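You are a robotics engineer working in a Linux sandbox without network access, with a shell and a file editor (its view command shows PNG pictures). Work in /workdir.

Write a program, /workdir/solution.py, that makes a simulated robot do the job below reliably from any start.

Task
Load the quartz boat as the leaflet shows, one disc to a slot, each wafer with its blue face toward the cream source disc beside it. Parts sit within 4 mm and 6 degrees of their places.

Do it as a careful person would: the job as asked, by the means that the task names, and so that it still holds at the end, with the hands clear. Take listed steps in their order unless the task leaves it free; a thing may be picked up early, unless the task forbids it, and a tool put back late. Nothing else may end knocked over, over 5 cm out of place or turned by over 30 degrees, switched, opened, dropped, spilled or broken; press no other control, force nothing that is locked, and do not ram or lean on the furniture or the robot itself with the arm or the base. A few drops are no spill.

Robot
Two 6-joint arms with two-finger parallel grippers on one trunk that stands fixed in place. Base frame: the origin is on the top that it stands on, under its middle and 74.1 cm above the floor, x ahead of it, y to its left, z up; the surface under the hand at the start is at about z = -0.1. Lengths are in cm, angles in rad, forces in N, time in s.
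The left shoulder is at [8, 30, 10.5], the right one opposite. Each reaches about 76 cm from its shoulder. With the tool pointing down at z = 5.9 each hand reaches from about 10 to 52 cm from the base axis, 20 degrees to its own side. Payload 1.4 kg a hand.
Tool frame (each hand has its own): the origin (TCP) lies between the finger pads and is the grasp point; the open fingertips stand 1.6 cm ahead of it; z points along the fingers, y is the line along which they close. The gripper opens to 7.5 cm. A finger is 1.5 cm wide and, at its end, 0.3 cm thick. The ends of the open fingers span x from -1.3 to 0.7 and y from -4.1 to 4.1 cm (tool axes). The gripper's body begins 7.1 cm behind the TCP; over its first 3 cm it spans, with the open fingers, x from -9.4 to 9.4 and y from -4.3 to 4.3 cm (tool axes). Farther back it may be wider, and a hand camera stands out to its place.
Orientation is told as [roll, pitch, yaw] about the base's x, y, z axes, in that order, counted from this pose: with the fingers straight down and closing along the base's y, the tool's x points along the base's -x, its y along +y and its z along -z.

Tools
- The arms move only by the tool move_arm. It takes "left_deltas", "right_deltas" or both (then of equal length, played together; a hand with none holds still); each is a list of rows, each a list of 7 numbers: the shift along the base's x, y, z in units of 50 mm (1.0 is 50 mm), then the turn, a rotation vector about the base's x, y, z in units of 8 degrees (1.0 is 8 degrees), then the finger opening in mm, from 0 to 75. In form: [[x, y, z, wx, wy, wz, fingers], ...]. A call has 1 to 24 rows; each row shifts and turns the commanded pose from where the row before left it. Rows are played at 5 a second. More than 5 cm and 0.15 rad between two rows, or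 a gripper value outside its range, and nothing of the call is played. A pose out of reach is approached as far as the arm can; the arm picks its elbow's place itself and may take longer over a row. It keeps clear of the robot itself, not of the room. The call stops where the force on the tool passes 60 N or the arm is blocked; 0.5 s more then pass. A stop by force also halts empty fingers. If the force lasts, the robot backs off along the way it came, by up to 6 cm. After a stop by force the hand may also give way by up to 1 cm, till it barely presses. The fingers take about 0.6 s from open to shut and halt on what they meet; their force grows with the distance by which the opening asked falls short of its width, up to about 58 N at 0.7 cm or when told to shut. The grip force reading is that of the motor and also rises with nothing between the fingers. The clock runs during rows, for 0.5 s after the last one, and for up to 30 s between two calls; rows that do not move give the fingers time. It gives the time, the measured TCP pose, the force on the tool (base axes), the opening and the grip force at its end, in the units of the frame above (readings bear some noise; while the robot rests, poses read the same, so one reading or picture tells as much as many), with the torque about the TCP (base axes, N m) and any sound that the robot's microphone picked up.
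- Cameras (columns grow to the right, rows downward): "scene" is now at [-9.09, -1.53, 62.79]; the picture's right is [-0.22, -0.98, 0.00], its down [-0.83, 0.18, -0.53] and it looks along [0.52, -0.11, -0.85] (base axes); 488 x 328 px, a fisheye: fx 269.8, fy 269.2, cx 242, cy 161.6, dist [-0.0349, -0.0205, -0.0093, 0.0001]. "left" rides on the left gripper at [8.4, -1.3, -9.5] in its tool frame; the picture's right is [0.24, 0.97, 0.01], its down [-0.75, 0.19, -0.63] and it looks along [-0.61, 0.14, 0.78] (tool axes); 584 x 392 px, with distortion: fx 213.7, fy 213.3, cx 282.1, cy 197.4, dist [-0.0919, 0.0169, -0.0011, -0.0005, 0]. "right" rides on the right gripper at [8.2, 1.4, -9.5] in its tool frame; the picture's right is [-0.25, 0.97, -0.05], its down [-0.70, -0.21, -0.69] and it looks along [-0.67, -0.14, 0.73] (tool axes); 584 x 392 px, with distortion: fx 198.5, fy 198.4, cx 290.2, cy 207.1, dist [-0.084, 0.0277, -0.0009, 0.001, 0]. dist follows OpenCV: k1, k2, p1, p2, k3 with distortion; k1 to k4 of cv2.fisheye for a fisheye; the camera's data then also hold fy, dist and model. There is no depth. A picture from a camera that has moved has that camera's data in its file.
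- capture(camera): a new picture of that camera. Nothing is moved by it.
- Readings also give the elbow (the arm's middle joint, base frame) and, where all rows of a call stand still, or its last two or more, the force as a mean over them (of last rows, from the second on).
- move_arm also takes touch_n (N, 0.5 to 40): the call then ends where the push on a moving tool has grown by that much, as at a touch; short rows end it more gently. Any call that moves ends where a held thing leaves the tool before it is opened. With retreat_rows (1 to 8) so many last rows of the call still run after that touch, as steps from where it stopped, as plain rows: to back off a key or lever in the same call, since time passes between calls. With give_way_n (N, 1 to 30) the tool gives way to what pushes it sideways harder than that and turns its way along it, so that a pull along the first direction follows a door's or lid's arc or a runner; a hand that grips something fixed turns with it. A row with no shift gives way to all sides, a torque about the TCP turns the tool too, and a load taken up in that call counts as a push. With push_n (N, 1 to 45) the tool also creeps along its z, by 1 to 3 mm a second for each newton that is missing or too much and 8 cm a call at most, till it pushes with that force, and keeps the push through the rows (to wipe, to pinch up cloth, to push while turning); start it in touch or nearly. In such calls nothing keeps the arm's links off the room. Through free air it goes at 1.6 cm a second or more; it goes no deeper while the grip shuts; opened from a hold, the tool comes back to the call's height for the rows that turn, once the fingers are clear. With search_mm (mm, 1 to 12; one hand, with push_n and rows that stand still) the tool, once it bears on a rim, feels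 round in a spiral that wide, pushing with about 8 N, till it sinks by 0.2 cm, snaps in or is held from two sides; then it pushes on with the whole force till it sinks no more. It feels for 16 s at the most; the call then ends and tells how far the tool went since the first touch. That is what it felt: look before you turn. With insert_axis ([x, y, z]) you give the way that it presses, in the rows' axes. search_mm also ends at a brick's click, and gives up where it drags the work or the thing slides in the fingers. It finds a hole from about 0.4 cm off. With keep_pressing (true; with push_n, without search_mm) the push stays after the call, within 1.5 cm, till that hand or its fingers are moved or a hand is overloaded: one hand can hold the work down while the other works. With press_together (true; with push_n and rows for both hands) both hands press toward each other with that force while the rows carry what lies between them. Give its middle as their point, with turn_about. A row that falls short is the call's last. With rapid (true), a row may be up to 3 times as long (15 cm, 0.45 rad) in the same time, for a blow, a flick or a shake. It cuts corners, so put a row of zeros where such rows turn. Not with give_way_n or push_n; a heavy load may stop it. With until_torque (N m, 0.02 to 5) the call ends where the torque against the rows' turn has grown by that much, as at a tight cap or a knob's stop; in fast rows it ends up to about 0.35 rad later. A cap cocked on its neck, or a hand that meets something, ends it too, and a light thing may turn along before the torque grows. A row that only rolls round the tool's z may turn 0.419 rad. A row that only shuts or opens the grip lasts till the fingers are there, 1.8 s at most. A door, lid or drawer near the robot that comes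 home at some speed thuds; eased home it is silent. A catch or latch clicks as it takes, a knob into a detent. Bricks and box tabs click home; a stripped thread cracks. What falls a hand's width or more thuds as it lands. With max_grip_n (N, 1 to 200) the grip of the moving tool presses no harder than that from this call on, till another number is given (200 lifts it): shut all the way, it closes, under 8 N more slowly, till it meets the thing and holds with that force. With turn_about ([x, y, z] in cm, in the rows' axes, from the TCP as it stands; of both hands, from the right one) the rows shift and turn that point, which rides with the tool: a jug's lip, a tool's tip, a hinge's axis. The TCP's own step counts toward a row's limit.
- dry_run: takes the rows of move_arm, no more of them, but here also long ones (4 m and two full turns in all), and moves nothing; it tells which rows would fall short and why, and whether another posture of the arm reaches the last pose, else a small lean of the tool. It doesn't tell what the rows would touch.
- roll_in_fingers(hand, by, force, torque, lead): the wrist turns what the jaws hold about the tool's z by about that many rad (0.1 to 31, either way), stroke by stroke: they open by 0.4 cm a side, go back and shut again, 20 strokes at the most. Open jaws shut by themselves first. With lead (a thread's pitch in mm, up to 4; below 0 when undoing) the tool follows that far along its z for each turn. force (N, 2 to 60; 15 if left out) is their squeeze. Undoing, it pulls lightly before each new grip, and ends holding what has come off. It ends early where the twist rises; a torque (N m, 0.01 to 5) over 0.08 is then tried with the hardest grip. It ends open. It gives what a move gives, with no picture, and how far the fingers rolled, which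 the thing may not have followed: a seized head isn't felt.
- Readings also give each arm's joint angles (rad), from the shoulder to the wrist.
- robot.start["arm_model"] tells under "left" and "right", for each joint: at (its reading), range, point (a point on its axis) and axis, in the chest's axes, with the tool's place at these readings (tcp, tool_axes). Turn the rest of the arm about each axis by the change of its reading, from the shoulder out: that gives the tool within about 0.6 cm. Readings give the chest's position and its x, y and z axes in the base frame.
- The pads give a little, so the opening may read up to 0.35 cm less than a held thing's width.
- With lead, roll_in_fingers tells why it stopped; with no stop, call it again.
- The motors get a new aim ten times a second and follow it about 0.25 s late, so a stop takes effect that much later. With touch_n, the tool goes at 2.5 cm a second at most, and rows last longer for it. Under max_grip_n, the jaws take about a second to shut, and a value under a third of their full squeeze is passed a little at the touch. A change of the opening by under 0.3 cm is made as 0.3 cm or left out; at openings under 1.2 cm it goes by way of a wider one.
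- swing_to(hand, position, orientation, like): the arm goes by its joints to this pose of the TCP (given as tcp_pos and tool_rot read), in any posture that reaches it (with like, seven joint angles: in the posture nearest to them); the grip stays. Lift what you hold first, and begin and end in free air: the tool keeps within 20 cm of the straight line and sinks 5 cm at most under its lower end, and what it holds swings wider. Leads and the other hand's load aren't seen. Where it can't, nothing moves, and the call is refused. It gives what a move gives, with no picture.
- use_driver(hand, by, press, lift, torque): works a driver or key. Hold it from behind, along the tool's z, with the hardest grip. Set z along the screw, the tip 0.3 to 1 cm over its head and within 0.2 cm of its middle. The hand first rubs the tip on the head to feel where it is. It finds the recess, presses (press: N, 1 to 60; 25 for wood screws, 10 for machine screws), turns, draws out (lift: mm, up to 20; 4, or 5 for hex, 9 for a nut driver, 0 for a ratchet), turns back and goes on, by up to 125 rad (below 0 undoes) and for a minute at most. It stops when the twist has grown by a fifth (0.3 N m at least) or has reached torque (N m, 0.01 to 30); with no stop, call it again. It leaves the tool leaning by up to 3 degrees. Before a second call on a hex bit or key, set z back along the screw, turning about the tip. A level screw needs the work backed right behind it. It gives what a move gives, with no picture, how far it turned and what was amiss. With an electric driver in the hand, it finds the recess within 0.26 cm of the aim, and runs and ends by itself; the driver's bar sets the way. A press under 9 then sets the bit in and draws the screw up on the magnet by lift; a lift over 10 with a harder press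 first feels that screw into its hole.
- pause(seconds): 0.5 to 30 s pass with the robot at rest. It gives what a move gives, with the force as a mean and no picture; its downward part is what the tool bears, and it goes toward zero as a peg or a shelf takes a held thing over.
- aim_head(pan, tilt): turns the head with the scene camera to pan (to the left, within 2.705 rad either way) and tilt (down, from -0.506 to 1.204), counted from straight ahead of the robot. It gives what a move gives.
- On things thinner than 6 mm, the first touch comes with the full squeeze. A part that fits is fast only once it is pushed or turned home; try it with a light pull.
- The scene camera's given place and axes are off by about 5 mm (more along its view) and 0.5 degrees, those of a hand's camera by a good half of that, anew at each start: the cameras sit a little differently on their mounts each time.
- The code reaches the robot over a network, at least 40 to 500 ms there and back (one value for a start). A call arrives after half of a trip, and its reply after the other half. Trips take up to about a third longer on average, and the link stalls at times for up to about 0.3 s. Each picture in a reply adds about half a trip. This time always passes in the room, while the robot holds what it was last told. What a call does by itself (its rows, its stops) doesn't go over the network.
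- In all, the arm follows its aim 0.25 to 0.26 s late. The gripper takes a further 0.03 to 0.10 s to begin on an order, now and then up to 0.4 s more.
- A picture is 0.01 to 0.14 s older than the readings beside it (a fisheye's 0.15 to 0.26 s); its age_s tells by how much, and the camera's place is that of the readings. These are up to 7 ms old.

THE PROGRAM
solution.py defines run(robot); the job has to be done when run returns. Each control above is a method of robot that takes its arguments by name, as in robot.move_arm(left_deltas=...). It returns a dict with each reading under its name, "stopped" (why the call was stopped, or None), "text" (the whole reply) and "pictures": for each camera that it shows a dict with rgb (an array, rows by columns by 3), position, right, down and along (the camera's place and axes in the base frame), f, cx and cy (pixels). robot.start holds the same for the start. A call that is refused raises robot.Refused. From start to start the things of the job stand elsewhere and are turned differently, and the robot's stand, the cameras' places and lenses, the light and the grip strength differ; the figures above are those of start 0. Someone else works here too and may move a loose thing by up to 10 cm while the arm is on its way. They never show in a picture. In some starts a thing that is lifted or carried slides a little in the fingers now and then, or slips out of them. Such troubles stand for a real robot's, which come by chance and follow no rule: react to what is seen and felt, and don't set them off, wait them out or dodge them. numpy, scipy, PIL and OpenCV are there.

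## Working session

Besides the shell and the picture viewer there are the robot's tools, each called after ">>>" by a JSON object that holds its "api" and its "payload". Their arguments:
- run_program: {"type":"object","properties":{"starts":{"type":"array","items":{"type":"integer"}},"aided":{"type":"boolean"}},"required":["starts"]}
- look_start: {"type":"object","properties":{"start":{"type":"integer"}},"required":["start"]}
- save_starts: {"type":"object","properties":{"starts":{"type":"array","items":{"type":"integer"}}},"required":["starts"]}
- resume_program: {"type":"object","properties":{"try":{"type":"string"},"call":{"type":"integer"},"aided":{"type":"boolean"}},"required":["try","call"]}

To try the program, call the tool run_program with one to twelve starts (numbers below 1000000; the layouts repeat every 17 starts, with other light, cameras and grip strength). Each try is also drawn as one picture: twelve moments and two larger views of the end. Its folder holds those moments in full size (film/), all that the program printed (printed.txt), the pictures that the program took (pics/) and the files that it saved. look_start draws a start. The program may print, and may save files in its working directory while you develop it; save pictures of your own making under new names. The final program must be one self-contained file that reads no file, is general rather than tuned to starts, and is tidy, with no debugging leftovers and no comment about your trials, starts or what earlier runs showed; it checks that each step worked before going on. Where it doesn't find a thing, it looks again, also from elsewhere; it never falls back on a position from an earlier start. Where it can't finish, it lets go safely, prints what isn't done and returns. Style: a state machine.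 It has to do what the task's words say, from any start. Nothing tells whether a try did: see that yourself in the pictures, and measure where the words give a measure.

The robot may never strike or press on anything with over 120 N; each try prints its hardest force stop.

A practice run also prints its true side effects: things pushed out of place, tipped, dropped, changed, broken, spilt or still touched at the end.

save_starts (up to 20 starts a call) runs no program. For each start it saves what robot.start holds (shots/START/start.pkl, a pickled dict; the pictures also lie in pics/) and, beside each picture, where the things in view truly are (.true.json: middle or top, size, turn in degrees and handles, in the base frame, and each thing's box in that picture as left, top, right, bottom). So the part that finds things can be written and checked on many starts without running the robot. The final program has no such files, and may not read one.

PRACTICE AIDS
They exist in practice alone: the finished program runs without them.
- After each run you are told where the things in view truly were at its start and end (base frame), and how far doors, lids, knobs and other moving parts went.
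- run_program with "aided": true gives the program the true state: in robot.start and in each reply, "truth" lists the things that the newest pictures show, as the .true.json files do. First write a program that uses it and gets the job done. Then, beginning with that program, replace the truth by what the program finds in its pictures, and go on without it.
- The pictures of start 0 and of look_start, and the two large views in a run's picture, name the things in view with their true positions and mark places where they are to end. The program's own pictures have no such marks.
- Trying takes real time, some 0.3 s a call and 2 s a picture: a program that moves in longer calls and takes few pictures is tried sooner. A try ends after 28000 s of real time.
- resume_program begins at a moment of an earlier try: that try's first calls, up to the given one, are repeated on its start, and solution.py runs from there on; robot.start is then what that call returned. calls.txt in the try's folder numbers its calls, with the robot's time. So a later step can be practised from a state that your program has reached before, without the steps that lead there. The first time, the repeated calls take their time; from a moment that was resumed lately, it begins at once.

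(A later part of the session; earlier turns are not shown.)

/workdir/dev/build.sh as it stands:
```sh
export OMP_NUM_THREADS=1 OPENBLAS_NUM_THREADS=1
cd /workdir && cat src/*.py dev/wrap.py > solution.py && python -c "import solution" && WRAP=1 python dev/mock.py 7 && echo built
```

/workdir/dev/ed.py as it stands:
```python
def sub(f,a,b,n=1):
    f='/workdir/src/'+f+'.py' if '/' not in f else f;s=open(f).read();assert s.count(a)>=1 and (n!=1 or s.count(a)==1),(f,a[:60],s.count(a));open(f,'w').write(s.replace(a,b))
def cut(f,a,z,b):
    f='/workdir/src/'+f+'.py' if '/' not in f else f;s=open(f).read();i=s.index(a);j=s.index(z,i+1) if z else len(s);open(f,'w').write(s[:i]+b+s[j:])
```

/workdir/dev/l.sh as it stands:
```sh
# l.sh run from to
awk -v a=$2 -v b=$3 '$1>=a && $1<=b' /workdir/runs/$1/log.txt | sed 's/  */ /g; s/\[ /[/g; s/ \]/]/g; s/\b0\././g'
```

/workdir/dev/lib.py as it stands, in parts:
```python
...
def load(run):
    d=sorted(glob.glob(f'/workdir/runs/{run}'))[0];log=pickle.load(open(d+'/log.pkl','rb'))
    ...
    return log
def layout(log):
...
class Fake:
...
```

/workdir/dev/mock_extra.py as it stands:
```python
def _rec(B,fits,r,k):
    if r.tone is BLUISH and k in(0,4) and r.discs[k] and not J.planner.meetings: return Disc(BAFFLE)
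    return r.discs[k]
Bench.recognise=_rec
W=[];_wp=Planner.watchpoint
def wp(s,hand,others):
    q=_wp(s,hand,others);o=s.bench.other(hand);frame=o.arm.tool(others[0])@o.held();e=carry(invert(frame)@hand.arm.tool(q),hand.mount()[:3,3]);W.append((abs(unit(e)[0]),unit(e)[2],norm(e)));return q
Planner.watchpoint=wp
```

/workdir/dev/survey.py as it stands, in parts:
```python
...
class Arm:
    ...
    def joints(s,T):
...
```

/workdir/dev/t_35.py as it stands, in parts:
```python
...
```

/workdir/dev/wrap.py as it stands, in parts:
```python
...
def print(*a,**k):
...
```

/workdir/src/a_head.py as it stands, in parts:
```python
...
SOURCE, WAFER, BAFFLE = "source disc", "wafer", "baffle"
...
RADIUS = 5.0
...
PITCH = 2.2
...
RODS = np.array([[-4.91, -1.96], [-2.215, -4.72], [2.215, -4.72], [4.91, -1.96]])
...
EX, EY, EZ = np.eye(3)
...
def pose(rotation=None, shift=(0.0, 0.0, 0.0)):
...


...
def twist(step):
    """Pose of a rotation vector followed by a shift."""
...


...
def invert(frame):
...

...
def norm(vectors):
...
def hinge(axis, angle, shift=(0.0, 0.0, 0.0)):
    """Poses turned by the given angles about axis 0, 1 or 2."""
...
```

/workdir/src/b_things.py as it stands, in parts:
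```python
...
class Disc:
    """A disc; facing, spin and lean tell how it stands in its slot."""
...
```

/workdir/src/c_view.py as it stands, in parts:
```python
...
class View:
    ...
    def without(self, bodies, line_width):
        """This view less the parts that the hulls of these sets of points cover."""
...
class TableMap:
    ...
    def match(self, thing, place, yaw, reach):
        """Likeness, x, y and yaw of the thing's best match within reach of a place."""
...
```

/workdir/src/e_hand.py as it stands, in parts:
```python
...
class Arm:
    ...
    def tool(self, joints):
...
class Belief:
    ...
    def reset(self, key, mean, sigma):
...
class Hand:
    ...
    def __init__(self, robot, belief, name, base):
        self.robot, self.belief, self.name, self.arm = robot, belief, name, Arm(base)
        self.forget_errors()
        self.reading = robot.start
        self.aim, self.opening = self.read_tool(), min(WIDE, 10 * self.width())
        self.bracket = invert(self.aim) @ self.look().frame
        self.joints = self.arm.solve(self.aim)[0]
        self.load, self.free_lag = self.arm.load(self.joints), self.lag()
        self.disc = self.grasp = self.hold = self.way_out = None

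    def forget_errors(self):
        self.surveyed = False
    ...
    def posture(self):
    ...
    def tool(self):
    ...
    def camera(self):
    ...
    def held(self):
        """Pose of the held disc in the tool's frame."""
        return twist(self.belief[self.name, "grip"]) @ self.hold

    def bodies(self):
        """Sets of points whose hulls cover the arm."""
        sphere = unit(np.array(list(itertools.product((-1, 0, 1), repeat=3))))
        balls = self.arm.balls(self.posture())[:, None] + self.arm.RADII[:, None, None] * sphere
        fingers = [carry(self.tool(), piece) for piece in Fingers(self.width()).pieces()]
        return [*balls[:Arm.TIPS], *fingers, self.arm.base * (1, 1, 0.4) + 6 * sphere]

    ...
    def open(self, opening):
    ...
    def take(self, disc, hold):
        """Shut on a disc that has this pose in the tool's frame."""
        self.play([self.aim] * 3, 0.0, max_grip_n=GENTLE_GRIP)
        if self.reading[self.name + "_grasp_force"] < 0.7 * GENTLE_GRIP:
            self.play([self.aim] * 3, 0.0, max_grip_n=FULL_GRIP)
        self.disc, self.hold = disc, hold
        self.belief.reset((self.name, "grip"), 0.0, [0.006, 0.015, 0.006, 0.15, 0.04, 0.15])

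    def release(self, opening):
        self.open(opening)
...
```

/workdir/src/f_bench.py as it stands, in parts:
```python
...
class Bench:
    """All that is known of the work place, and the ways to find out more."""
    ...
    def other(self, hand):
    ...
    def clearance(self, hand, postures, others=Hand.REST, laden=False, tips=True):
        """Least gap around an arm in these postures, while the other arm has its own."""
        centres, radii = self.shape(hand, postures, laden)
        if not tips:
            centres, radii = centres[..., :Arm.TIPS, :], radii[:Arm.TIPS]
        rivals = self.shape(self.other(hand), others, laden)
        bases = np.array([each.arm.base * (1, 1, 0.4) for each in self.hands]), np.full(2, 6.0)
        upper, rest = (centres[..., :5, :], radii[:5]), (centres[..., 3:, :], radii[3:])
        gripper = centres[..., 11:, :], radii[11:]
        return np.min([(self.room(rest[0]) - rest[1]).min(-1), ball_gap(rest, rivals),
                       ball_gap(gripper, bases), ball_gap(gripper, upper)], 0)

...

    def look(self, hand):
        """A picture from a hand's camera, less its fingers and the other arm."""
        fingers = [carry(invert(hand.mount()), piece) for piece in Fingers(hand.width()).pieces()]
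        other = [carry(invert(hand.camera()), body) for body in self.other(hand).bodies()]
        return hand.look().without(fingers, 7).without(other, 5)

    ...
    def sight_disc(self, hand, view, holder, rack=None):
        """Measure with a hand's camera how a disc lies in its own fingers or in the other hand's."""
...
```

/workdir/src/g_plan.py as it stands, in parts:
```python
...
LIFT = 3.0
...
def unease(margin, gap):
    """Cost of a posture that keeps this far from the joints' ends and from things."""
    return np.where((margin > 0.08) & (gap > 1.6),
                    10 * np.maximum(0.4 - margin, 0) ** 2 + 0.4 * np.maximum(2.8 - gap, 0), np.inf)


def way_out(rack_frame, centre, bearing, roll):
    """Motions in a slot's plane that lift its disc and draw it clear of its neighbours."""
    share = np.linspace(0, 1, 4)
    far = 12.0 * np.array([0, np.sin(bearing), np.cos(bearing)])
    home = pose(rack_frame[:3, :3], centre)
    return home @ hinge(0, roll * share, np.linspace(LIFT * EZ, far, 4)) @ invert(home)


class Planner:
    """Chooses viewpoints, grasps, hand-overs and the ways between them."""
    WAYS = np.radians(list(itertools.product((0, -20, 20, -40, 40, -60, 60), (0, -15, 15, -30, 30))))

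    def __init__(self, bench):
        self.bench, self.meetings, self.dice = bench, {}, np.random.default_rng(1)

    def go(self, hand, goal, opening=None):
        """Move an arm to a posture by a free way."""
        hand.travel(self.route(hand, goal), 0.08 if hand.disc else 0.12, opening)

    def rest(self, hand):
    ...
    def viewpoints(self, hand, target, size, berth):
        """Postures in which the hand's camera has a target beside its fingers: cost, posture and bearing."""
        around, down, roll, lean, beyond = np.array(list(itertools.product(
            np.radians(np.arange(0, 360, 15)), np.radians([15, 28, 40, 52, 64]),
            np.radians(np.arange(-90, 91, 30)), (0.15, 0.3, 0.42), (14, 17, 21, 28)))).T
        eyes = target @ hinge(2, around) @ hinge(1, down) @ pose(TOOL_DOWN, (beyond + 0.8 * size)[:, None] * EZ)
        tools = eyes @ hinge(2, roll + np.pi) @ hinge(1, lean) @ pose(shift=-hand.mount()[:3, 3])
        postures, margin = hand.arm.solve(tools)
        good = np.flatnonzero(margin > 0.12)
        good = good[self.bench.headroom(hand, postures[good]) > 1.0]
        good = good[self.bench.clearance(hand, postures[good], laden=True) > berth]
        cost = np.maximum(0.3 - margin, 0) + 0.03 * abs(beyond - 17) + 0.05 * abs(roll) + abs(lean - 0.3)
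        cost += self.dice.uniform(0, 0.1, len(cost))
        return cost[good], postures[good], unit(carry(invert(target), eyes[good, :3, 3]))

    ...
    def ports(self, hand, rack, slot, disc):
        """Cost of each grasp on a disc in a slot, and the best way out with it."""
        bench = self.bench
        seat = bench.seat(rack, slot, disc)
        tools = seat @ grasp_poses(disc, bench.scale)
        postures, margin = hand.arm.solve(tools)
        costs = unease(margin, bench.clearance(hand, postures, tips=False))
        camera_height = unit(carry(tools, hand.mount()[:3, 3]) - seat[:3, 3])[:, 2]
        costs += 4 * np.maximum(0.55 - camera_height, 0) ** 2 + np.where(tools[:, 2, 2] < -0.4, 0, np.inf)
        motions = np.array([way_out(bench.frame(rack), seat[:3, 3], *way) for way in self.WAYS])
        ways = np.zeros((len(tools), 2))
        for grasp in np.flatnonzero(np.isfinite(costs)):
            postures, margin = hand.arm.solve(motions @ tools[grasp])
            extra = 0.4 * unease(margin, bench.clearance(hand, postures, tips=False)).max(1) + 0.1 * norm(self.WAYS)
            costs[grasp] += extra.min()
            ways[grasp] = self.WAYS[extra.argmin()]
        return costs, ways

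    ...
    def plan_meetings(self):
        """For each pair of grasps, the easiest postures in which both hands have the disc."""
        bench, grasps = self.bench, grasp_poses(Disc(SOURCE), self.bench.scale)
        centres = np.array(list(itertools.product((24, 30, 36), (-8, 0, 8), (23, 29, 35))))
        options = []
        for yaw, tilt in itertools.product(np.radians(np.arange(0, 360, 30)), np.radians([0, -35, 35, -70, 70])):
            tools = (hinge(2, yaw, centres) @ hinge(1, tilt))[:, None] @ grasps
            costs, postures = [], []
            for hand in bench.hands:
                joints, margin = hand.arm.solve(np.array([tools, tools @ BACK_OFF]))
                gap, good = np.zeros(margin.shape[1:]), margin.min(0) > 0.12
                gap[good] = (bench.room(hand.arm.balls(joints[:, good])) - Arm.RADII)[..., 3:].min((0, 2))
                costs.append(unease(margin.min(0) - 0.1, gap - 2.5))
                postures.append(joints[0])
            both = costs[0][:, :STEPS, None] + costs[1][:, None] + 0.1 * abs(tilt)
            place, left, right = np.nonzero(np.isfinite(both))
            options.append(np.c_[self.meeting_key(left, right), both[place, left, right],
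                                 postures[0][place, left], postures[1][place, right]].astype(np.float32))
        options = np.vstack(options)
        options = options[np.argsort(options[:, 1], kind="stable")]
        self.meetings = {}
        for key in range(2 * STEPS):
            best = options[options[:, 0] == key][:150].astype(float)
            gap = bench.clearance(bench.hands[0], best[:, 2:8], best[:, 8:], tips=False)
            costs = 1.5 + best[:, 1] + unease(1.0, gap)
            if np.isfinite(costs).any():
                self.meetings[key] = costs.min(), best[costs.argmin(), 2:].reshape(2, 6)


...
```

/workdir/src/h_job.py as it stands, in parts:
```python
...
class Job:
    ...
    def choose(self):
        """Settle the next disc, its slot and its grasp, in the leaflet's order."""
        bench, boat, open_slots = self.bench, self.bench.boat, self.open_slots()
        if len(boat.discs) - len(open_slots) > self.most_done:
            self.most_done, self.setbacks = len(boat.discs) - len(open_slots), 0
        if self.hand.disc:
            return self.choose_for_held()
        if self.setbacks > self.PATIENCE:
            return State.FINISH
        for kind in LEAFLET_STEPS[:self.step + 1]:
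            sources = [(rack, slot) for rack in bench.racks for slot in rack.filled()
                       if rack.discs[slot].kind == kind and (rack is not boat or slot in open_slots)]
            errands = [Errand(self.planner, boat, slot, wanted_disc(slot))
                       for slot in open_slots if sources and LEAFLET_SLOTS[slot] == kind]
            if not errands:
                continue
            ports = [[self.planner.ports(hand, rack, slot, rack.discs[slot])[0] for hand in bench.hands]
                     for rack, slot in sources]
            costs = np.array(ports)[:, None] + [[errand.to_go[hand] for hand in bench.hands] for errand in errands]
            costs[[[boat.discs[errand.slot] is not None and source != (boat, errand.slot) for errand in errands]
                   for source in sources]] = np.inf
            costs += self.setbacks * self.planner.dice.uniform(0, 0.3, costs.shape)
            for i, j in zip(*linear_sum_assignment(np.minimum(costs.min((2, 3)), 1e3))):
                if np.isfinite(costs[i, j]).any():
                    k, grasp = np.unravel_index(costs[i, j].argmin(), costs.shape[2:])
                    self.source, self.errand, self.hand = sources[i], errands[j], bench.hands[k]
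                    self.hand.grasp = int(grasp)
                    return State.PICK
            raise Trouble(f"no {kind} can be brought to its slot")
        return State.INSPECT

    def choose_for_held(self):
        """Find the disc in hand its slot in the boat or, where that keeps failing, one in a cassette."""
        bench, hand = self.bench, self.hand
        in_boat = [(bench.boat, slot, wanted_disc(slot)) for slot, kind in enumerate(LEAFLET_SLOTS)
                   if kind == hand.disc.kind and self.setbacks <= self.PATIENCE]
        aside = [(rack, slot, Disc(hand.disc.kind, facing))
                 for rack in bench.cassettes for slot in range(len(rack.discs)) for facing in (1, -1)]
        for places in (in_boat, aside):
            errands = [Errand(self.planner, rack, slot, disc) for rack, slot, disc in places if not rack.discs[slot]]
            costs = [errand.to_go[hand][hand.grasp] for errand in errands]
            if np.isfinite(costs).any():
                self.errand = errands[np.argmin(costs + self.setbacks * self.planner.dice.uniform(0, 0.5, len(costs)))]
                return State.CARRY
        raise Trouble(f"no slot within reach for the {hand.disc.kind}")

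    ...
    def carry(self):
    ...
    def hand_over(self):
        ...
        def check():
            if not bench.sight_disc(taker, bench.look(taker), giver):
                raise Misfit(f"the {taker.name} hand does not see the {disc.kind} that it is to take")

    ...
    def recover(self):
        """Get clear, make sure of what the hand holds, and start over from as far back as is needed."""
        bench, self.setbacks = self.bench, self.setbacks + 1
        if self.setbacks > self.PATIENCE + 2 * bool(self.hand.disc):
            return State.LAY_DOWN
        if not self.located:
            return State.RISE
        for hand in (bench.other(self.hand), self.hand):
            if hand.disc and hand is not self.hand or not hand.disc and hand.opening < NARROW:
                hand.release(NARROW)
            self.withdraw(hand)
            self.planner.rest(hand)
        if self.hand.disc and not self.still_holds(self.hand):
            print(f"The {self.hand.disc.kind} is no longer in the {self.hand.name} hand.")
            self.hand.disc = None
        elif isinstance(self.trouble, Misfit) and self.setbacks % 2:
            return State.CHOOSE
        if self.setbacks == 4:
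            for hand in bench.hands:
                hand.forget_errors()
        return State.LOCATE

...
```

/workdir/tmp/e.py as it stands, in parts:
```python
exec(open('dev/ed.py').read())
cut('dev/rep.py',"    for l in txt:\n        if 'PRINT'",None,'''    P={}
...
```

```bash
cd /workdir && export OMP_NUM_THREADS=1 OPENBLAS_NUM_THREADS=1 && cp -r src tmp/src_013 && python - <<'E'
exec(open('dev/ed.py').read())
# wariness
sub('e_hand','''        self.disc = self.grasp = self.hold = self.way_out = None
''','''        self.disc = self.grasp = self.hold = self.way_out = None
        self.failed_in = []
''')
sub('e_hand','''    def bodies(self):''','''    def wariness(self, postures):
        """Cost of postures for being like those in which a step has just failed."""
        return sum(np.exp(-(norm(postures - failed) / 0.45) ** 2) for failed in self.failed_in)

    def bodies(self):''')
sub('f_bench','np.full(2, 6.0)','np.full(2, 7.7)')
sub('f_bench','''    def look(self, hand):
        """A picture from a hand's camera, less its fingers and the other arm."""''','''    def look(self, hand, depth=np.inf):
        """A picture from a hand's camera, less its fingers and what of the other arm is nearer than depth."""''')
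sub('f_bench','''.without(other, 5)''','''.without([body for body in other if norm(body).mean() < depth], 5)''')
sub('h_job','''            if not bench.sight_disc(taker, bench.look(taker), giver):''','''            depth = norm((giver.tool() @ giver.held() - taker.camera())[:3, 3]) + RADIUS
            if not bench.sight_disc(taker, bench.look(taker, depth), giver):''')
cut('g_plan','def way_out(','class Planner','''def way_out(rack_frame, centre, bearing, roll, lean):
    """Motions that lift a disc out of its grooves and draw it clear of its neighbours, leaning about its foot."""
    share = np.linspace(0, 1, 4)
    far = 12.0 * np.array([0, np.sin(bearing), np.cos(bearing)])
    home, foot = pose(rack_frame[:3, :3], centre), RODS[1, 1] * EZ
    lifted = hinge(1, lean * share ** 1.5, np.linspace(LIFT * EZ, far, 4) + foot)
    return home @ lifted @ hinge(0, roll * share, -foot) @ invert(home)


''')
sub('g_plan','''    WAYS = np.radians(list(itertools.product((0, -20, 20, -40, 40, -60, 60), (0, -15, 15, -30, 30))))
''','''    WAYS = np.radians([*itertools.product((0, -20, 20, -40, 40, -60, 60), (0, -15, 15, -30, 30), [0]),
                       *itertools.product((0, -30, 30), [0], (-12, 12, -24, 24))])
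''')
sub('g_plan','np.zeros((len(tools), 2))','np.zeros((len(tools), 3))')
sub('g_plan','''.max(1) + 0.1 * norm(self.WAYS)''','''.max(1)
            extra += norm(self.WAYS * (0.1, 0.1, 0.6))''')
sub('g_plan','''        costs = unease(margin, bench.clearance(hand, postures, tips=False))
''','''        costs = unease(margin, bench.clearance(hand, postures, tips=False)) + hand.wariness(postures)
''')
sub('g_plan','''        cost += self.dice.uniform(0, 0.1, len(cost))''','''        cost += self.dice.uniform(0, 0.1, len(cost)) + hand.wariness(postures)''')
sub('g_plan','''gap - 2.5))''','''gap - 2.5) + hand.wariness(joints[0]))''')
sub('h_job','''            costs += self.setbacks * self.planner.dice.uniform(0, 0.3, costs.shape)
''','')
sub('h_job','''errands[np.argmin(costs + self.setbacks * self.planner.dice.uniform(0, 0.5, len(costs)))]''','errands[np.argmin(costs)]')
sub('h_job','''len(open_slots), 0
''','''len(open_slots), 0
            for hand in bench.hands:
                hand.failed_in.clear()
''')
sub('h_job','''        for hand in (bench.other(self.hand), self.hand):
''','''        for hand in (bench.other(self.hand), self.hand):
            hand.failed_in.append(hand.posture())
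''')
E
cat > dev/t_feas.py <<'E'
"""feasibility of random layouts"""
exec(open('dev/lib.py').read())
LOG=load('006_start0');LAY=pickle.load(open('tmp/lay.pkl','rb'))
def rand_layout(s):
    g=np.random.default_rng(s)
    if s<17: return LAY[s]
    while 1:
        b=(g.uniform(28,39),g.uniform(-22,28),np.clip(g.normal(-88,12),-115,-60));L=dict(boat=b,s=g.uniform(.92,1.03),z=g.uniform(-1.1,.1))
        L['b']=(np.clip(g.normal(35,6),18,46),b[1]-g.uniform(25,34),g.uniform(-140,-40));L['w']=(np.clip(g.normal(29,7),16,43),b[1]+g.uniform(23,34),g.uniform(-140,-40))
        L['leaflet']=(*carry(hinge(2,np.radians(b[2]),(*b[:2],0)),(g.uniform(-12,12),g.uniform(10,21),0))[:2],b[2]+g.uniform(-10,10))
        def pts(k,e): return carry(hinge(2,np.radians(L[k][2]),(*L[k][:2],0)),[(x,y,0) for x in np.linspace(-e,e,9) for y in(-5.5,0,5.5)])
        P=[pts('boat',16),pts('b',6.5),pts('w',7.5)];Lf=carry(hinge(2,np.radians(L['leaflet'][2]),(*L['leaflet'][:2],0)),[(x,y,0) for x in np.linspace(-21,21,21) for y in(0,5,10)])
        ok=all(norm(a[:,None]-c).min()>3 for a,c in itertools.combinations(P+[Lf],2)) and all(norm(p-(6,y,0)).min()>10 for p in P for y in(30,-30)) and all(min(np.hypot(L[k][0]-6,abs(L[k][1])-30),99)<42 for k in 'bw')
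        if ok: return L
if __name__=='__main__':
  for s in range(int(sys.argv[1]),int(sys.argv[2])):
    L=dict(rand_layout(s));B=Bench(Fake(LOG));P=Planner(B)
    if 'leaflet' not in L: L['leaflet']=(*carry(hinge(2,np.radians(L['boat'][2]),(*L['boat'][:2],0)),(0,15,0))[:2],L['boat'][2])
    for t,k in zip((B.boat,*B.cassettes,B.leaflet),('boat','b','w','leaflet')): B.belief.reset(t.name,[*L[k][:2],np.radians(L[k][2])],[1,1,.1])
    B.belief.reset('scale',L['s'],[.01]);B.belief.reset('table',L['z'],[1])
    out=[]
    for r in B.racks:
        out.append([min(P.ports(h,r,k,Disc(WAFER))[0].min() for h in B.hands) for k in (0,len(r.discs)//2,len(r.discs)-1)])
    print(s,np.array(out).ravel(),*([np.round(L[k]) for k in('boat','b','w','leaflet')] if np.max(out)>2 else ()),flush=True)
E
(python dev/t_feas.py 0 60 > tmp/f1.txt & python dev/t_feas.py 60 120 > tmp/f2.txt; wait); head -17 tmp/f1.txt; cat tmp/f1.txt tmp/f2.txt | grep '\] \[' | sed 's/  */ /g'
```

```text
0 [0.03 0.03 0.02 0.05 0.06 0.08 0.07 0.05 0.04]
1 [0.02 0.02 0.03 0.27 0.43 0.87 0.11 0.03 0.02]
2 [0.02 0.03 0.03 0.04 0.08 0.09 0.12 0.06 0.05]
3 [0.05 0.03 0.04 0.03 0.03 0.03 0.04 0.11 0.29]
4 [0.03 0.03 0.03 0.02 0.02 0.02 0.06 0.11 0.46]
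5 [0.03 0.03 0.03 0.03 0.03 0.03 0.02 0.02 0.03]
6 [0.03 0.04 0.03 0.02 0.02 0.02 0.05 0.12 0.32]
7 [0.03 0.03 0.03 0.03 0.03 0.04 0.28 0.31 0.4 ]
8 [0.04 0.03 0.02 0.02 0.02 0.02 0.16 0.17 0.12]
9 [0.03 0.04 0.04 0.03 0.03 0.03 0.08 0.08 0.12]
10 [0.02 0.02 0.03 0.02 0.03 0.03 0.02 0.02 0.02]
11 [0.04 0.03 0.03 0.02 0.03 0.03 0.05 0.06 0.06]
12 [0.04 0.04 0.05 0.07 0.06 0.02 0.08 0.24 0.25]
13 [0.03 0.04 0.07 0.03 0.03 0.03 0.02 0.03 0.03]
14 [0.04 0.03 0.03 0.02 0.02 0.02 0.01 0.01 0.01]
15 [0.04 0.03 0.03 0.02 0.02 0.03 0.03 0.03 0.03]
16 [0.03 0.03 0.03 0.02 0.02 0.02 0.02 0.02 0.02]
68 [0.03 0.03 0.05 0.03 0.03 0.03 0.48 0.68 inf] [ 33. 20. -79.] [ 40. -6. -87.] [ 19. 45. -124.] [ 54. 18. -79.]
118 [0.02 0.02 0.03 0.02 0.02 0.02 inf 0.73 0.43] [ 38. 25. -87.] [ 34. -6. -47.] [ 35. 58. -133.] [ 56. 19. -88.]
```

```bash
cd /workdir && export OMP_NUM_THREADS=1 OPENBLAS_NUM_THREADS=1 && python - <<'E'
exec(open('dev/ed.py').read())
cut('g_plan','    return np.where((margin > 0.08)','def way_out','''    mild = 10 * np.maximum(0.4 - margin, 0) ** 2 + 0.4 * np.maximum(2.8 - gap, 0)
    steep = 60 * np.maximum(0.1 - margin, 0) + 6 * np.maximum(1.7 - gap, 0)
    return np.where((margin > 0.02) & (gap > 0.9), mild + steep, np.inf)


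''')
E
python dev/t_35.py | grep -v '^  '; python dev/t_feas.py 68 69;  python dev/t_feas.py 118 119; for c in 517 666; do sh dev/l.sh 013_start36 $((c-12)) $c | grep -v '  off'; done; sh dev/l.sh 013_start62 517 529
```

```text
left blue cassette {}
left boat {}
right blue cassette {0: 2.48, 1: 2.09, 2: 1.89, 3: 1.82, 4: 2.11, 5: 6.66, 71: 3.1, 72: 3.31, 73: 2.94, 74: 2.71, 75: 2.64, 76: 2.74, 77: 2.87}
right boat {72: 0.67, 73: 0.25, 74: 0.09, 75: 0.05, 76: 0.03, 77: 0.03, 78: 0.04, 79: 0.08, 80: 0.2, 81: 0.38, 82: 0.62, 83: 0.92, 84: 1.28, 85: 1.71}
68 [0.03 0.03 0.05 0.03 0.03 0.03 0.48 0.68 1.66]
118 [0.02 0.02 0.03 0.02 0.02 0.02  inf 0.73 0.43] [ 38.  25. -87.] [ 34.  -6. -47.] [  35.   58. -133.] [ 56.  19. -88.]
507 fit l boat 227 .80 m 182 chi .5 [.09 -.06 -.01 .01 .04 .04]
509 fit l boat 213 .84 m 178 chi .3 [-.01 -.01 -.03 .01 .01 -.01]
514 fit r boat 255 .83 m 212 chi .8 [-.09 -.07 .06 -.01 -.05 -.07]
517 fit r boat 223 .89 m 196 chi 1.3 [.02 -.05 -.04 .04 .11 -.09]
517 rec boat 0 None .25 .00 .00 .28 1:.70/.04 1:.83/.01 
517 rec boat 1 ('w', 1) .82/-.5 .86/-1.5 .80/-2.1 1.00/.0 -1:.55/.03 1:.19/.44 1:.24/.27 spin -1.5
517 rec boat 2 ('s', 1) .91 .92 1.00 .90 -1:.55/.00 1:.43/.01 1:.55/-.03 
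517 rec boat 3 ('w', -1) .75/.3 .85/.2 .80/-.9 .98/-.9 -1:.25/.51 1:.18/.03 1:.24/.04 spin -.1
517 rec boat 4 ('w', 1) .80/.6 .96/-.2 .70/-.5 .93/.8 -1:.27/.04 1:.18/.47 1:.24/.30 spin .1
517 rec boat 5 ('s', 1) .94 .72 .92 .78 -1:.58/-.01 1:.52/-.02 1:.46/-.00 
517 rec boat 6 ('w', -1) .73/-4.5 .95/-3.8 .88/-.5 .97/-4.8 1:.25/.03 -1:.23/.47 -1:.37/.23 spin -4.3
517 rec boat 7 ('w', 1) .86/1.6 .94/1.1 .85/.7 .97/.7 1:.19/.52 -1:.29/.05 -1:.30/.03 spin .9
517 rec boat 8 ('s', 1) .87 .82 .95 .93 1:.50/-.02 -1:.60/-.00 -1:.53/-.02 
517 rec boat 9 ('w', -1) .91/-3.5 .92/-2.4 .82/.3 .78/-2.9 1:.53/.03 -1:.24/.45 -1:.31/.19 spin -2.9
517 rec boat 10 None .14 .11 .39 .01 1:.52/.03 -1:.75/.04 -1:.22/.04 
517 PRINT Setback in INSPECT: a disc does not stand as the leaflet shows
517 == RECOVER
656 fit l boat 250 .80 m 200 chi .7 [.08 -.05 -.09 .04 . .05]
658 fit l boat 239 .86 m 206 chi .5 [-.04 -.08 -.03 .03 -.02 .]
663 fit r boat 273 .85 m 231 chi .8 [-.11 -.08 .06 .02 -.04 -.08]
666 fit r boat 255 .89 m 225 chi 1.3 [.06 -. -.2 .06 .19 -.01]
666 rec boat 0 ('b', 1) .96 .95 1.00 .97 -1:.15/.05 1:.05/.02 1:.07/.15 
666 rec boat 1 ('w', 1) .83/.3 .81/-1.8 .83/-1.8 1.00/-.5 -1:.20/.03 1:.19/.44 1:.19/.37 spin -1.6
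666 rec boat 2 ('s', 1) .93 .90 .96 .91 -1:.55/.00 1:.44/.01 1:.57/-.03 
666 rec boat 3 ('w', -1) .72/.3 .93/.0 .81/-.7 .98/.5 -1:.25/.48 1:.17/.04 1:.23/.03 spin .1
666 rec boat 4 ('w', 1) .83/.7 1.00/.3 .72/-.0 .91/-.7 -1:.27/.05 1:.20/.45 1:.24/.29 spin -.0
666 rec boat 5 ('s', 1) .96 .72 .92 .81 -1:.58/-.02 1:.57/-.02 1:.47/.00 
666 rec boat 6 ('w', -1) .76/-2.3 .93/.2 .85/.4 1.00/-.6 1:.26/.03 -1:.24/.46 -1:.36/.28 spin -.3
666 rec boat 7 ('w', 1) .86/1.1 .98/1.6 .86/.7 .94/.8 1:.20/.52 -1:.28/.04 -1:.28/.04 spin 1.1
666 rec boat 8 ('s', 1) .94 .86 .98 .91 1:.52/-.01 -1:.61/-.01 -1:.55/-.02 
666 rec boat 9 ('w', -1) .86/-6.4 .87/-1.9 .82/.4 .85/-4.2 1:.20/.03 -1:.23/.46 -1:.24/.26 spin -4.3
666 rec boat 10 ('b', 1) .70 .91 .93 .94 1:.13/.07 -1:.10/.02 -1:.13/.13 
666 PRINT Setback in INSPECT: a disc does not stand as the leaflet shows
666 == RECOVER
518 fit l boat 246 .91 m 223 chi .5 [. -.05 .03 -. . .]
518 exam .76/-.0
518 leans [nan .2 -.8 .8 -.8 .7 -.7 -.9 1.1 -.3 nan]
518 == CHOOSE
518 == INSPECT
521 fit l boat 297 .91 m 269 chi 1.0 [-.11 .06 -.1 -.01 -.03 -.08]
524 fit l boat 255 .92 m 235 chi .8 [-.07 -.04 .05 .02 . -.04]
527 fit r boat 264 .84 m 219 chi 1.5 [.07 .26 .14 -.15 .03 .09]
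529 fit r boat 251 .88 m 217 chi 1.5 [-.11 .08 -.05 -.05 . -.07]
529 rec boat 0 None .28 .04 .26 .37 -1:.58/.03 1:.86/.04 1:.79/.04 
529 rec boat 1 ('w', 1) .89/.7 .89/2.6 .93/1.9 1.00/2.5 -1:.58/.03 1:.25/.39 1:.24/.25 spin 2.5
529 rec boat 2 ('s', 1) .94 .93 .98 .93 -1:.49/.00 1:.59/-.01 1:.53/-.03 
529 rec boat 3 ('w', -1) .89/.7 .96/-.5 .85/-.9 1.00/-.9 -1:.21/.54 1:.28/.03 1:.30/.03 spin -.7
529 rec boat 4 ('w', 1) .83/-.0 .98/-1.0 .85/-3.2 .96/-.7 -1:.28/.05 1:.20/.45 1:.40/.20 spin -.9
529 rec boat 5 ('s', 1) .93 .84 .97 .75 1:.56/-.02 -1:.56/-.01 -1:.59/-.01 
529 rec boat 6 ('w', -1) .76/-.5 .94/-1.1 .88/.1 .98/-.5 1:.31/.03 -1:.24/.44 -1:.33/.34 spin -.7
529 rec boat 7 ('w', 1) .89/-1.3 .98/-.4 .85/.1 .97/.0 1:.25/.49 -1:.30/.04 -1:.32/.05 spin -.1
529 rec boat 8 ('s', 1) .96 .98 .95 .94 1:.59/-.02 -1:.55/.00 -1:.59/-.01 
529 rec boat 9 ('w', -1) .90/3.7 .84/1.0 .88/2.2 .82/4.3 1:.66/.02 -1:.26/.49 -1:.30/.23 spin 3.7
529 rec boat 10 None .06 .09 .36 .04 1:.66/.02 -1:.76/.05 -1:.75/.07 
529 PRINT Setback in INSPECT: a disc does not stand as the leaflet shows
529 == RECOVER
```

```bash
cd /workdir && export OMP_NUM_THREADS=1 OPENBLAS_NUM_THREADS=1 && cat > dev/t_insp.py <<'E'
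exec(open('dev/lib.py').read())
import re
def spin(t):
    a,b=t['size'][:2];h=t['foot_top_z'][1]-t['foot_top_z'][0];x=np.radians(np.arange(-2,40,.1));return np.degrees(x[abs(b*np.cos(x)+a*np.sin(x)-h).argmin()])
for d in sorted(glob.glob('runs/'+sys.argv[1])):
    log=pickle.load(open(d+'/log.pkl','rb'));S={}
    for l in open(d+'/log.txt'):
        m=re.match(r"(\d+) +rec boat (\d+) \('w'.* spin (\S+)",l)
        if m: S.setdefault(int(m[1]),{})[int(m[2])]=float(m[3])
    L=layout(log);B=hinge(2,np.radians(L['boat'][2]),(*L['boat'][:2],0))
    for c,v in S.items():
        T={}
        for n,k,o in log[c-12:c+1]:
            for t in o.get('truth') or []:
                if 'device wafer'==t['name']: T[round(carry(invert(B),t['centre'])[0]/PITCH/L['s'])+5]=spin(t)
        print(d[9:],c,*[f'{v[k]:5.1f}/{T.get(k,np.nan):.1f}' for k in v])
E
python dev/t_insp.py '013*'
```

```text
start34 572  -3.8/3.1  -0.0/0.0  -1.2/0.6   0.5/0.6
start34 776  -0.2/0.0   0.3/0.0  -1.0/0.6   0.2/0.6   0.8/0.0   0.3/0.6
start34 866  -1.0/0.0   0.1/0.0  -1.6/0.6   0.9/0.6   0.7/0.0  -0.3/0.6
start35 566   0.7/0.6   1.4/1.2  -0.2/0.6   0.6/0.6   0.6/0.6  -1.3/0.6
start35 623   0.3/0.6   1.4/1.2  -0.1/0.6   0.6/0.6   0.6/0.6  -0.6/0.6
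start35 659  -0.2/0.6   0.3/1.2  -1.5/0.6  -0.1/0.6  -1.0/0.6  -1.2/0.6
start35 694   0.9/0.6   0.3/1.2  -1.0/0.6   0.2/0.6   0.8/0.6  -1.4/0.6
start35 762  -0.3/0.6   1.2/1.2   0.6/0.6  -0.3/0.6   0.3/0.6  -1.9/0.6
start35 796  -0.1/0.6   0.7/1.2  -1.5/0.6  -0.3/0.6  -1.2/0.6  -1.0/0.6
start35 832  -0.2/0.6   1.4/1.2   0.1/0.6  -0.2/0.6   1.5/0.6  -1.5/0.6
start35 867  -0.4/0.6   1.2/1.2   0.5/0.6  -0.1/0.6   1.4/0.6  -1.3/0.6
start36 517  -1.5/1.7  -0.1/0.6   0.1/0.6  -4.3/4.2   0.9/0.6  -2.9/2.9
start36 572  -1.6/1.7  -0.3/0.6   0.2/0.6  -0.5/0.6   1.3/0.6  -2.7/2.9
start36 666  -1.6/1.7   0.1/0.6  -0.0/0.6  -0.3/0.6   1.1/0.6  -4.3/2.9
start36 716  -2.3/1.7   0.3/0.6   0.1/0.6  -0.6/0.6   1.2/0.6  -0.1/0.6
start37 871  -0.3/0.0  -0.1/0.0  -0.2/0.0  -0.2/0.0   0.4/0.0  -0.3/0.0
start37 968  -1.6/0.0  -0.1/0.0  -0.3/0.0   0.1/0.0   0.3/0.0  -1.5/0.0
start38 522  -0.0/0.6   1.1/1.2   0.7/0.6  -0.2/0.6   0.9/0.6   0.4/0.6
start38 620  -1.0/0.6   1.0/1.2   0.8/0.6  -1.2/0.6   0.5/0.6  -0.2/0.6
start39 493   1.3/1.9  -0.4/0.6  -1.4/1.2  -0.2/0.6  -0.4/0.6   0.8/1.2
start39 586   1.4/2.5  -1.1/0.6  -1.7/1.2   0.1/0.6   0.7/0.6  -0.1/1.2
start47 531   0.8/0.6   0.3/0.0  -0.6/0.6  -0.9/0.0   0.5/0.6   2.9/3.1
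start47 630   0.2/0.6   1.1/0.0   1.0/0.6   0.4/0.0   0.7/0.6   2.2/3.1
start62 529   2.5/2.4  -0.7/0.6  -0.9/0.6  -0.7/0.6  -0.1/0.6   3.7/4.3
start62 585   2.0/2.4   0.0/0.6  -0.7/0.6  -0.0/0.6  -0.5/0.6   1.5/1.8
start62 682   0.8/1.2  -0.4/0.6  -0.1/0.6  -0.4/0.6   0.2/0.0   1.2/1.8
```

```bash
cd /workdir && grep -n '== PLACE' runs/013_start36/log.txt | head -12 | cut -c1-80; sh dev/l.sh 013_start62 465 518 | grep -v ' off ' | cut -c1-130
```

```text
89:87 == PLACE left 78 ('blue cassette', 1) -> 2
138:123 == PLACE left 79 ('blue cassette', 2) -> 8
195:166 == PLACE left 79 ('blue cassette', 3) -> 5
263:213 == PLACE left 78 ('white cassette', 0) -> 1
316:251 == PLACE left 78 ('white cassette', 1) -> 4
398:314 == PLACE left 68 ('white cassette', 2) -> 3
447:350 == PLACE left 77 ('white cassette', 3) -> 7
520:403 == PLACE right 133 ('white cassette', 4) -> 6
610:473 == PLACE right 133 ('white cassette', 5) -> 9
688:532 == PLACE left 67 ('boat', 6) -> 6
766:587 == PLACE right 8 ('blue cassette', 0) -> 10
825:632 == PLACE left 80 ('blue cassette', 4) -> 0
465 fit l boat 232 .82 m 189 chi .7 [.02 -.09 -.05 .05 .01 .03]
465 fit l wafer 46 .78 m 35 chi 1.1 [.04 -.06 .06 .01 .23 .12] sd [2.45 .13 .15]
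466 fit r boat 83 .81 m 67 chi .4 [-. .01 .02 .01 -. -.]
466 fit r wafer 45 .98 m 44 chi .3 [-.05 .02 -.02 .01 -.02 .] sd [.82 .01 .02]
468 fit l boat 218 .77 m 166 chi 1.1 [-.01 -.05 -.16 .05 -.05 .02]
468 fit l boat 218 .77 m 167 chi .5 [-.01 -.05 -.2 .05 -.05 .02]
468 fit l wafer 40 .78 m 30 chi 1.1 [.04 -.04 .13 . .22 .14] sd [2.45 .13 .16]
469 fit r boat 75 .79 m 59 chi .3 [-. .01 .03 . -. -.]
469 fit r boat 78 .81 m 63 chi .2 [. .01 .06 .03 -. .]
469 fit r wafer 38 .90 m 34 chi .6 [-.01 .01 -.04 .01 -.03 -.] sd [.82 .02 .02]
472 fit l boat 257 .82 m 212 chi .6 [. -.05 -.03 .01 .02 .]
475 fit r boat 200 .87 m 174 chi .4 [-.01 .02 .03 . . .]
475 exam .85/.0
475 leans [nan .3 -2.3 .6 -.5 .2 -.2 nan .6 .5 nan]
475 == CHOOSE
475 == PICK right 78 ('white cassette', 5) -> 7
479 fit r white cassette 121 .84 m 94 chi 2.8 [.07 .32 .24 -.23 -.14 .24]
479 fit r white cassette 119 .82 m 92 chi 2.4 [.13 .35 .26 -.23 -.14 .24]
482 fit r white cassette 121 .82 m 96 chi 1.7 [.01 .11 -.04 .11 .07 .09]
482 fit r white cassette 120 .81 m 96 chi 1.3 [.01 .17 .03 .12 .07 .08]
485 fit r white cassette 123 .85 m 101 chi 1.9 [.04 .17 .14 -.06 -.03 .13]
489 fit r white cassette 114 .88 m 98 chi 1.3 [.03 .16 -.01 .01 .01 .1]
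491 fit r white cassette 119 .88 m 102 chi 1.7 [.04 .16 .05 -.04 -.02 .09]
495 fit r wafer 79 .95 m 75 chi .5 [-. -.07 -.06 -.02 -.01 .01] sd [2.46 .15 .17]
498 fit r wafer 83 1.00 m 83 chi .3 [. -.05 .02 -.01 -.01 .03] sd [2.48 .14 .16]
498 grip [.05 . -.01 . .02 -.02] w .09 1.4
498 == CARRY
498 grip [.05 . -.01 . .02 -.02] w .09 1.4
498 == PLACE right 78 ('white cassette', 5) -> 7
501 fit r boat 173 .85 m 144 chi 1.5 [.08 -.01 -.27 .13 .15 .02]
501 fit r wafer 75 .90 m 68 chi .2 [.02 -.02 -.02 . .01 .04] sd [2.5 .14 .15]
502 fit l boat 231 .93 m 213 chi 1.1 [-.05 -.03 -.06 .05 -.05 -.05]
502 fit l wafer 106 .96 m 102 chi .7 [.26 .05 .03 .02 .05 -.08] sd [.9 .01 .01]
505 fit r boat 273 .85 m 231 chi .5 [. .02 -.06 .03 .04 -.01]
505 fit r wafer 60 .77 m 42 chi 2.1 [.06 -.26 -.41 -.01 .31 -.11] sd [2.48 .13 .14]
506 fit l boat 90 .88 m 79 chi .6 [-.01 -.03 .01 .01 . -.01]
506 fit l wafer 55 1.00 m 55 chi .4 [.05 -.01 -.1 . .01 .02] sd [.87 .01 .02]
508 fit r boat 268 .83 m 222 chi 1.0 [-.04 .03 .14 -.05 -.04 -.]
508 fit r wafer 50 .75 m 35 chi 1.5 [.05 -.12 -.18 -.02 .28 -.08] sd [2.47 .13 .14]
509 fit l boat 85 .87 m 74 chi .4 [. -.02 .01 . . -.01]
509 fit l wafer 33 .87 m 28 chi .5 [.3 .05 -.07 .01 .02 -.] sd [.92 .02 .02]
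511 fit r boat 274 .87 m 238 chi .5 [-.04 .02 -.06 .01 . -.]
511 fit r wafer 40 .78 m 29 chi 1.6 [.04 -.3 -.3 . .23 -.05] sd [2.49 .15 .16]
512 fit l boat 86 .89 m 77 chi .4 [-.01 -.03 .02 -. . -.]
512 fit l wafer 29 .94 m 26 chi .9 [-.54 -.04 -. -. -.02 -.05] sd [.94 .03 .02]
515 fit r boat 283 .81 m 229 chi 1.0 [.04 .04 .11 -.09 -.04 .03]
518 fit l boat 246 .91 m 223 chi .5 [. -.05 .03 -. . .]
518 exam .76/-.0
518 leans [nan .2 -.8 .8 -.8 .7 -.7 -.9 1.1 -.3 nan]
518 == CHOOSE
518 == INSPECT
```

```bash
cd /workdir && export OMP_NUM_THREADS=1 OPENBLAS_NUM_THREADS=1 && cat dev/show.py; sh dev/l.sh 013_start36 385 425 | grep -v ' off ' | grep -v boat | cut -c1-130
```

```text
"""show.py run cols zoom call[:x,y] ...  overlays of fits; zoom 1 = whole picture"""
exec(open('dev/lib.py').read())
import types
run=sys.argv[1];log=load(run);F=pickle.load(open(glob.glob(f'runs/{run}')[0]+'/fits.pkl','rb'));sc=float(sys.argv[3]);ims=[]
for a in sys.argv[4:]:
    raw=a.endswith('r');a=a.rstrip('r');c=int(a.split(':')[0]);v=View(list(log[c][2]['pictures'].values())[0]);fs=[types.SimpleNamespace(**f) for f in F if f['call']==c and f['marks'] is not None]
    im=overlay(v,[] if raw else fs,sc,'scene' not in log[c][2]['pictures'])
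    if sc>1:
        u=np.array(eval(a.split(':')[1])) if ':' in a else v.size-v.project(fs[0].frame[:3,3]);u=(u*sc).astype(int);u=np.clip(u,250,np.array(im.shape[1::-1])-250);im=im[u[1]-250:u[1]+250,u[0]-250:u[0]+250].copy()
    cv2.putText(im,f"{c} "+' '.join(f'{f.support:.2f}' for f in fs),(4,14),0,.5,(0,255,255),1);ims.append(im)
sheet(ims,int(sys.argv[2]))
386 fit l wafer 57 .71 m 37 chi 2.0 [.1 .54 .32 .01 .26 -.14] sd [2.46 .17 .17]
389 fit l wafer 82 .99 m 79 chi 1.3 [.07 -.24 -.15 -. -.07 .27] sd [2.48 .15 .15]
389 grip [-.24 -.17 .03 -.05 -.03 .02] w .04 36.5
389 == CARRY
389 grip [-.24 -.17 .03 -.05 -.03 .02] w .04 36.5
389 == HAND_OVER left 79 ('white cassette', 4) -> 6
391 fit l wafer 74 .89 m 65 chi .9 [.05 -.1 -.03 . -.05 .22] sd [2.5 .15 .15]
395 fit r wafer 68 .83 m 56 chi .9 [-.48 . .03 .1 .13 -.03] sd [2.4 .08 .24]
397 fit r wafer 83 .86 m 71 chi .6 [.41 . -.03 -. .1 .13] sd [2.16 .04 .2]
400 fit r wafer 43 .88 m 38 chi .5 [-.06 .15 .01 .01 .08 .02] sd [2.23 .16 .19]
403 fit r wafer 70 .84 m 59 chi .5 [.12 .03 .09 .01 .08 -.06] sd [1.73 .13 .15]
403 grip [-. -.09 -.12 -.03 -.01 -.02] w .08 16.7
403 == CARRY
403 grip [-. -.09 -.12 -.03 -.01 -.02] w .08 16.7
403 == PLACE right 133 ('white cassette', 4) -> 6
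409 fit r wafer 53 .66 m 35 chi .7 [.93 -.15 -.03 . .1 -.02] sd [1.93 .13 .14]
410 fit l wafer 40 1.00 m 38 chi 1.3 [-.07 -.14 -.32 -.05 .04 .07] sd [.96 .04 .03]
413 fit r wafer 70 .86 m 53 chi 2.6 [.55 -.6 .43 . -.1 -.33] sd [1.92 .12 .13]
414 fit l wafer 46 .92 m 40 chi 1.4 [.03 .13 -.05 .01 .03 -.11] sd [.78 .02 .02]
418 fit r wafer 60 .85 m 47 chi 1.9 [.16 -.35 .31 -.01 -.12 -.24] sd [1.93 .12 .13]
419 fit l wafer 40 .87 m 32 chi 1.6 [-.42 .19 .01 .02 -.05 -.06] sd [.72 .02 .02]
421 fit r wafer 64 .85 m 53 chi 1.4 [.25 -.19 .12 -.01 -.11 -.22] sd [1.94 .11 .12]
422 fit l wafer 42 .91 m 38 chi .7 [-.46 .08 -.07 . . .01] sd [.65 .02 .02]
```

```bash
cd /workdir && export OMP_NUM_THREADS=1 OPENBLAS_NUM_THREADS=1 && rm -f tmp/a.png && sed -i "s/v.size-v.project(fs\[0\].frame\[:3,3\])/v.size-v.project(fs[-1].frame[:3,3])/" dev/show.py && python dev/show.py 013_start36 3 3 410 414 422
```

```text
(no output)
```

View /workdir/tmp/a.png

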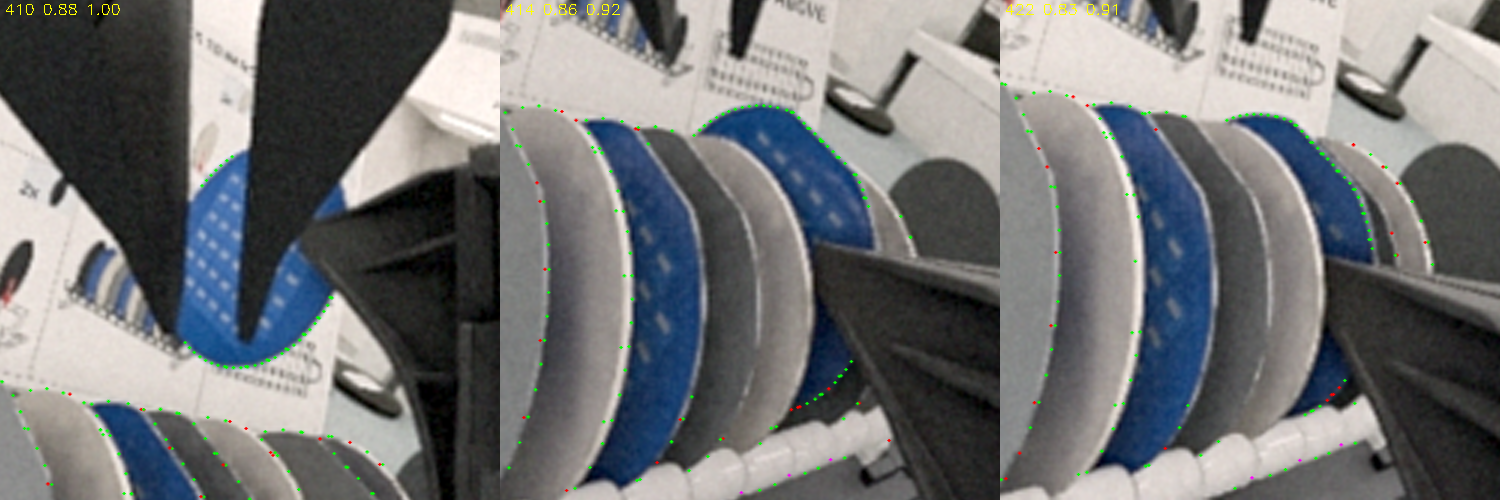

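```bash
cd /workdir && export OMP_NUM_THREADS=1 OPENBLAS_NUM_THREADS=1 && python - <<'E'
exec(open('dev/ed.py').read())
sub('e_hand','''        return twist(self.belief[self.name, "grip"]) @ self.hold
''','''        return twist(self.belief[self.name, "grip"]) @ self.hold @ hinge(0, self.belief[self.name, "spin"][0])
''')
sub('e_hand','''0.15, 0.04, 0.15])
''','''0.15, 0.04, 0.15])
        self.belief.reset((self.name, "spin"), 0.0, [0.035])
''')
E
sh dev/build.sh && (python dev/mock.py 0 1 3 18 20 > tmp/m1.txt 2>&1 & python dev/mock.py 4 7 12 35 37 > tmp/m2.txt 2>&1; wait); cat tmp/m1.txt tmp/m2.txt | grep -v 'is loaded'
```

```text
The boat is loaded as the leaflet shows.
built
0 11 1000 335 231 (0.11, 2) 23 [ 0.74  0.49 21.95] [ 0.87  0.51 32.93]
1 11 1017 338 236 (-0.02, 18) 25 [ 0.75  0.5  25.94] [ 0.87  0.5  25.94]
3 11 982 336 231 (0.02, 99) 22 [ 0.84  0.5  25.94] [ 0.87  0.5  25.94]
18 11 987 337 236 (0.04, 310) 24 [ 0.75  0.5  25.94] [ 0.87  0.5  25.94]
20 11 976 330 231 (-0.02, 221) 22 [ 0.84  0.5  25.94] [ 0.87  0.5  25.94]
4 11 888 309 226 (0.11, 2) 22 [ 0.75  0.5  21.95] [ 0.87  0.51 25.94]
7 11 871 298 201 (0.11, 2) 20 [ 0.75  0.5  25.94] [ 0.87  0.5  25.94]
12 11 997 334 231 (0.11, 2) 23 [ 0.72  0.5  22.29] [ 0.87  0.67 25.94]
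35 11 1002 338 236 (0.06, 313) 25 [ 0.75  0.5  25.94] [ 0.87  0.5  25.94]
37 11 956 325 226 (-0.03, 252) 22 [ 0.84  0.5  25.94] [ 0.87  0.5  25.94]
```

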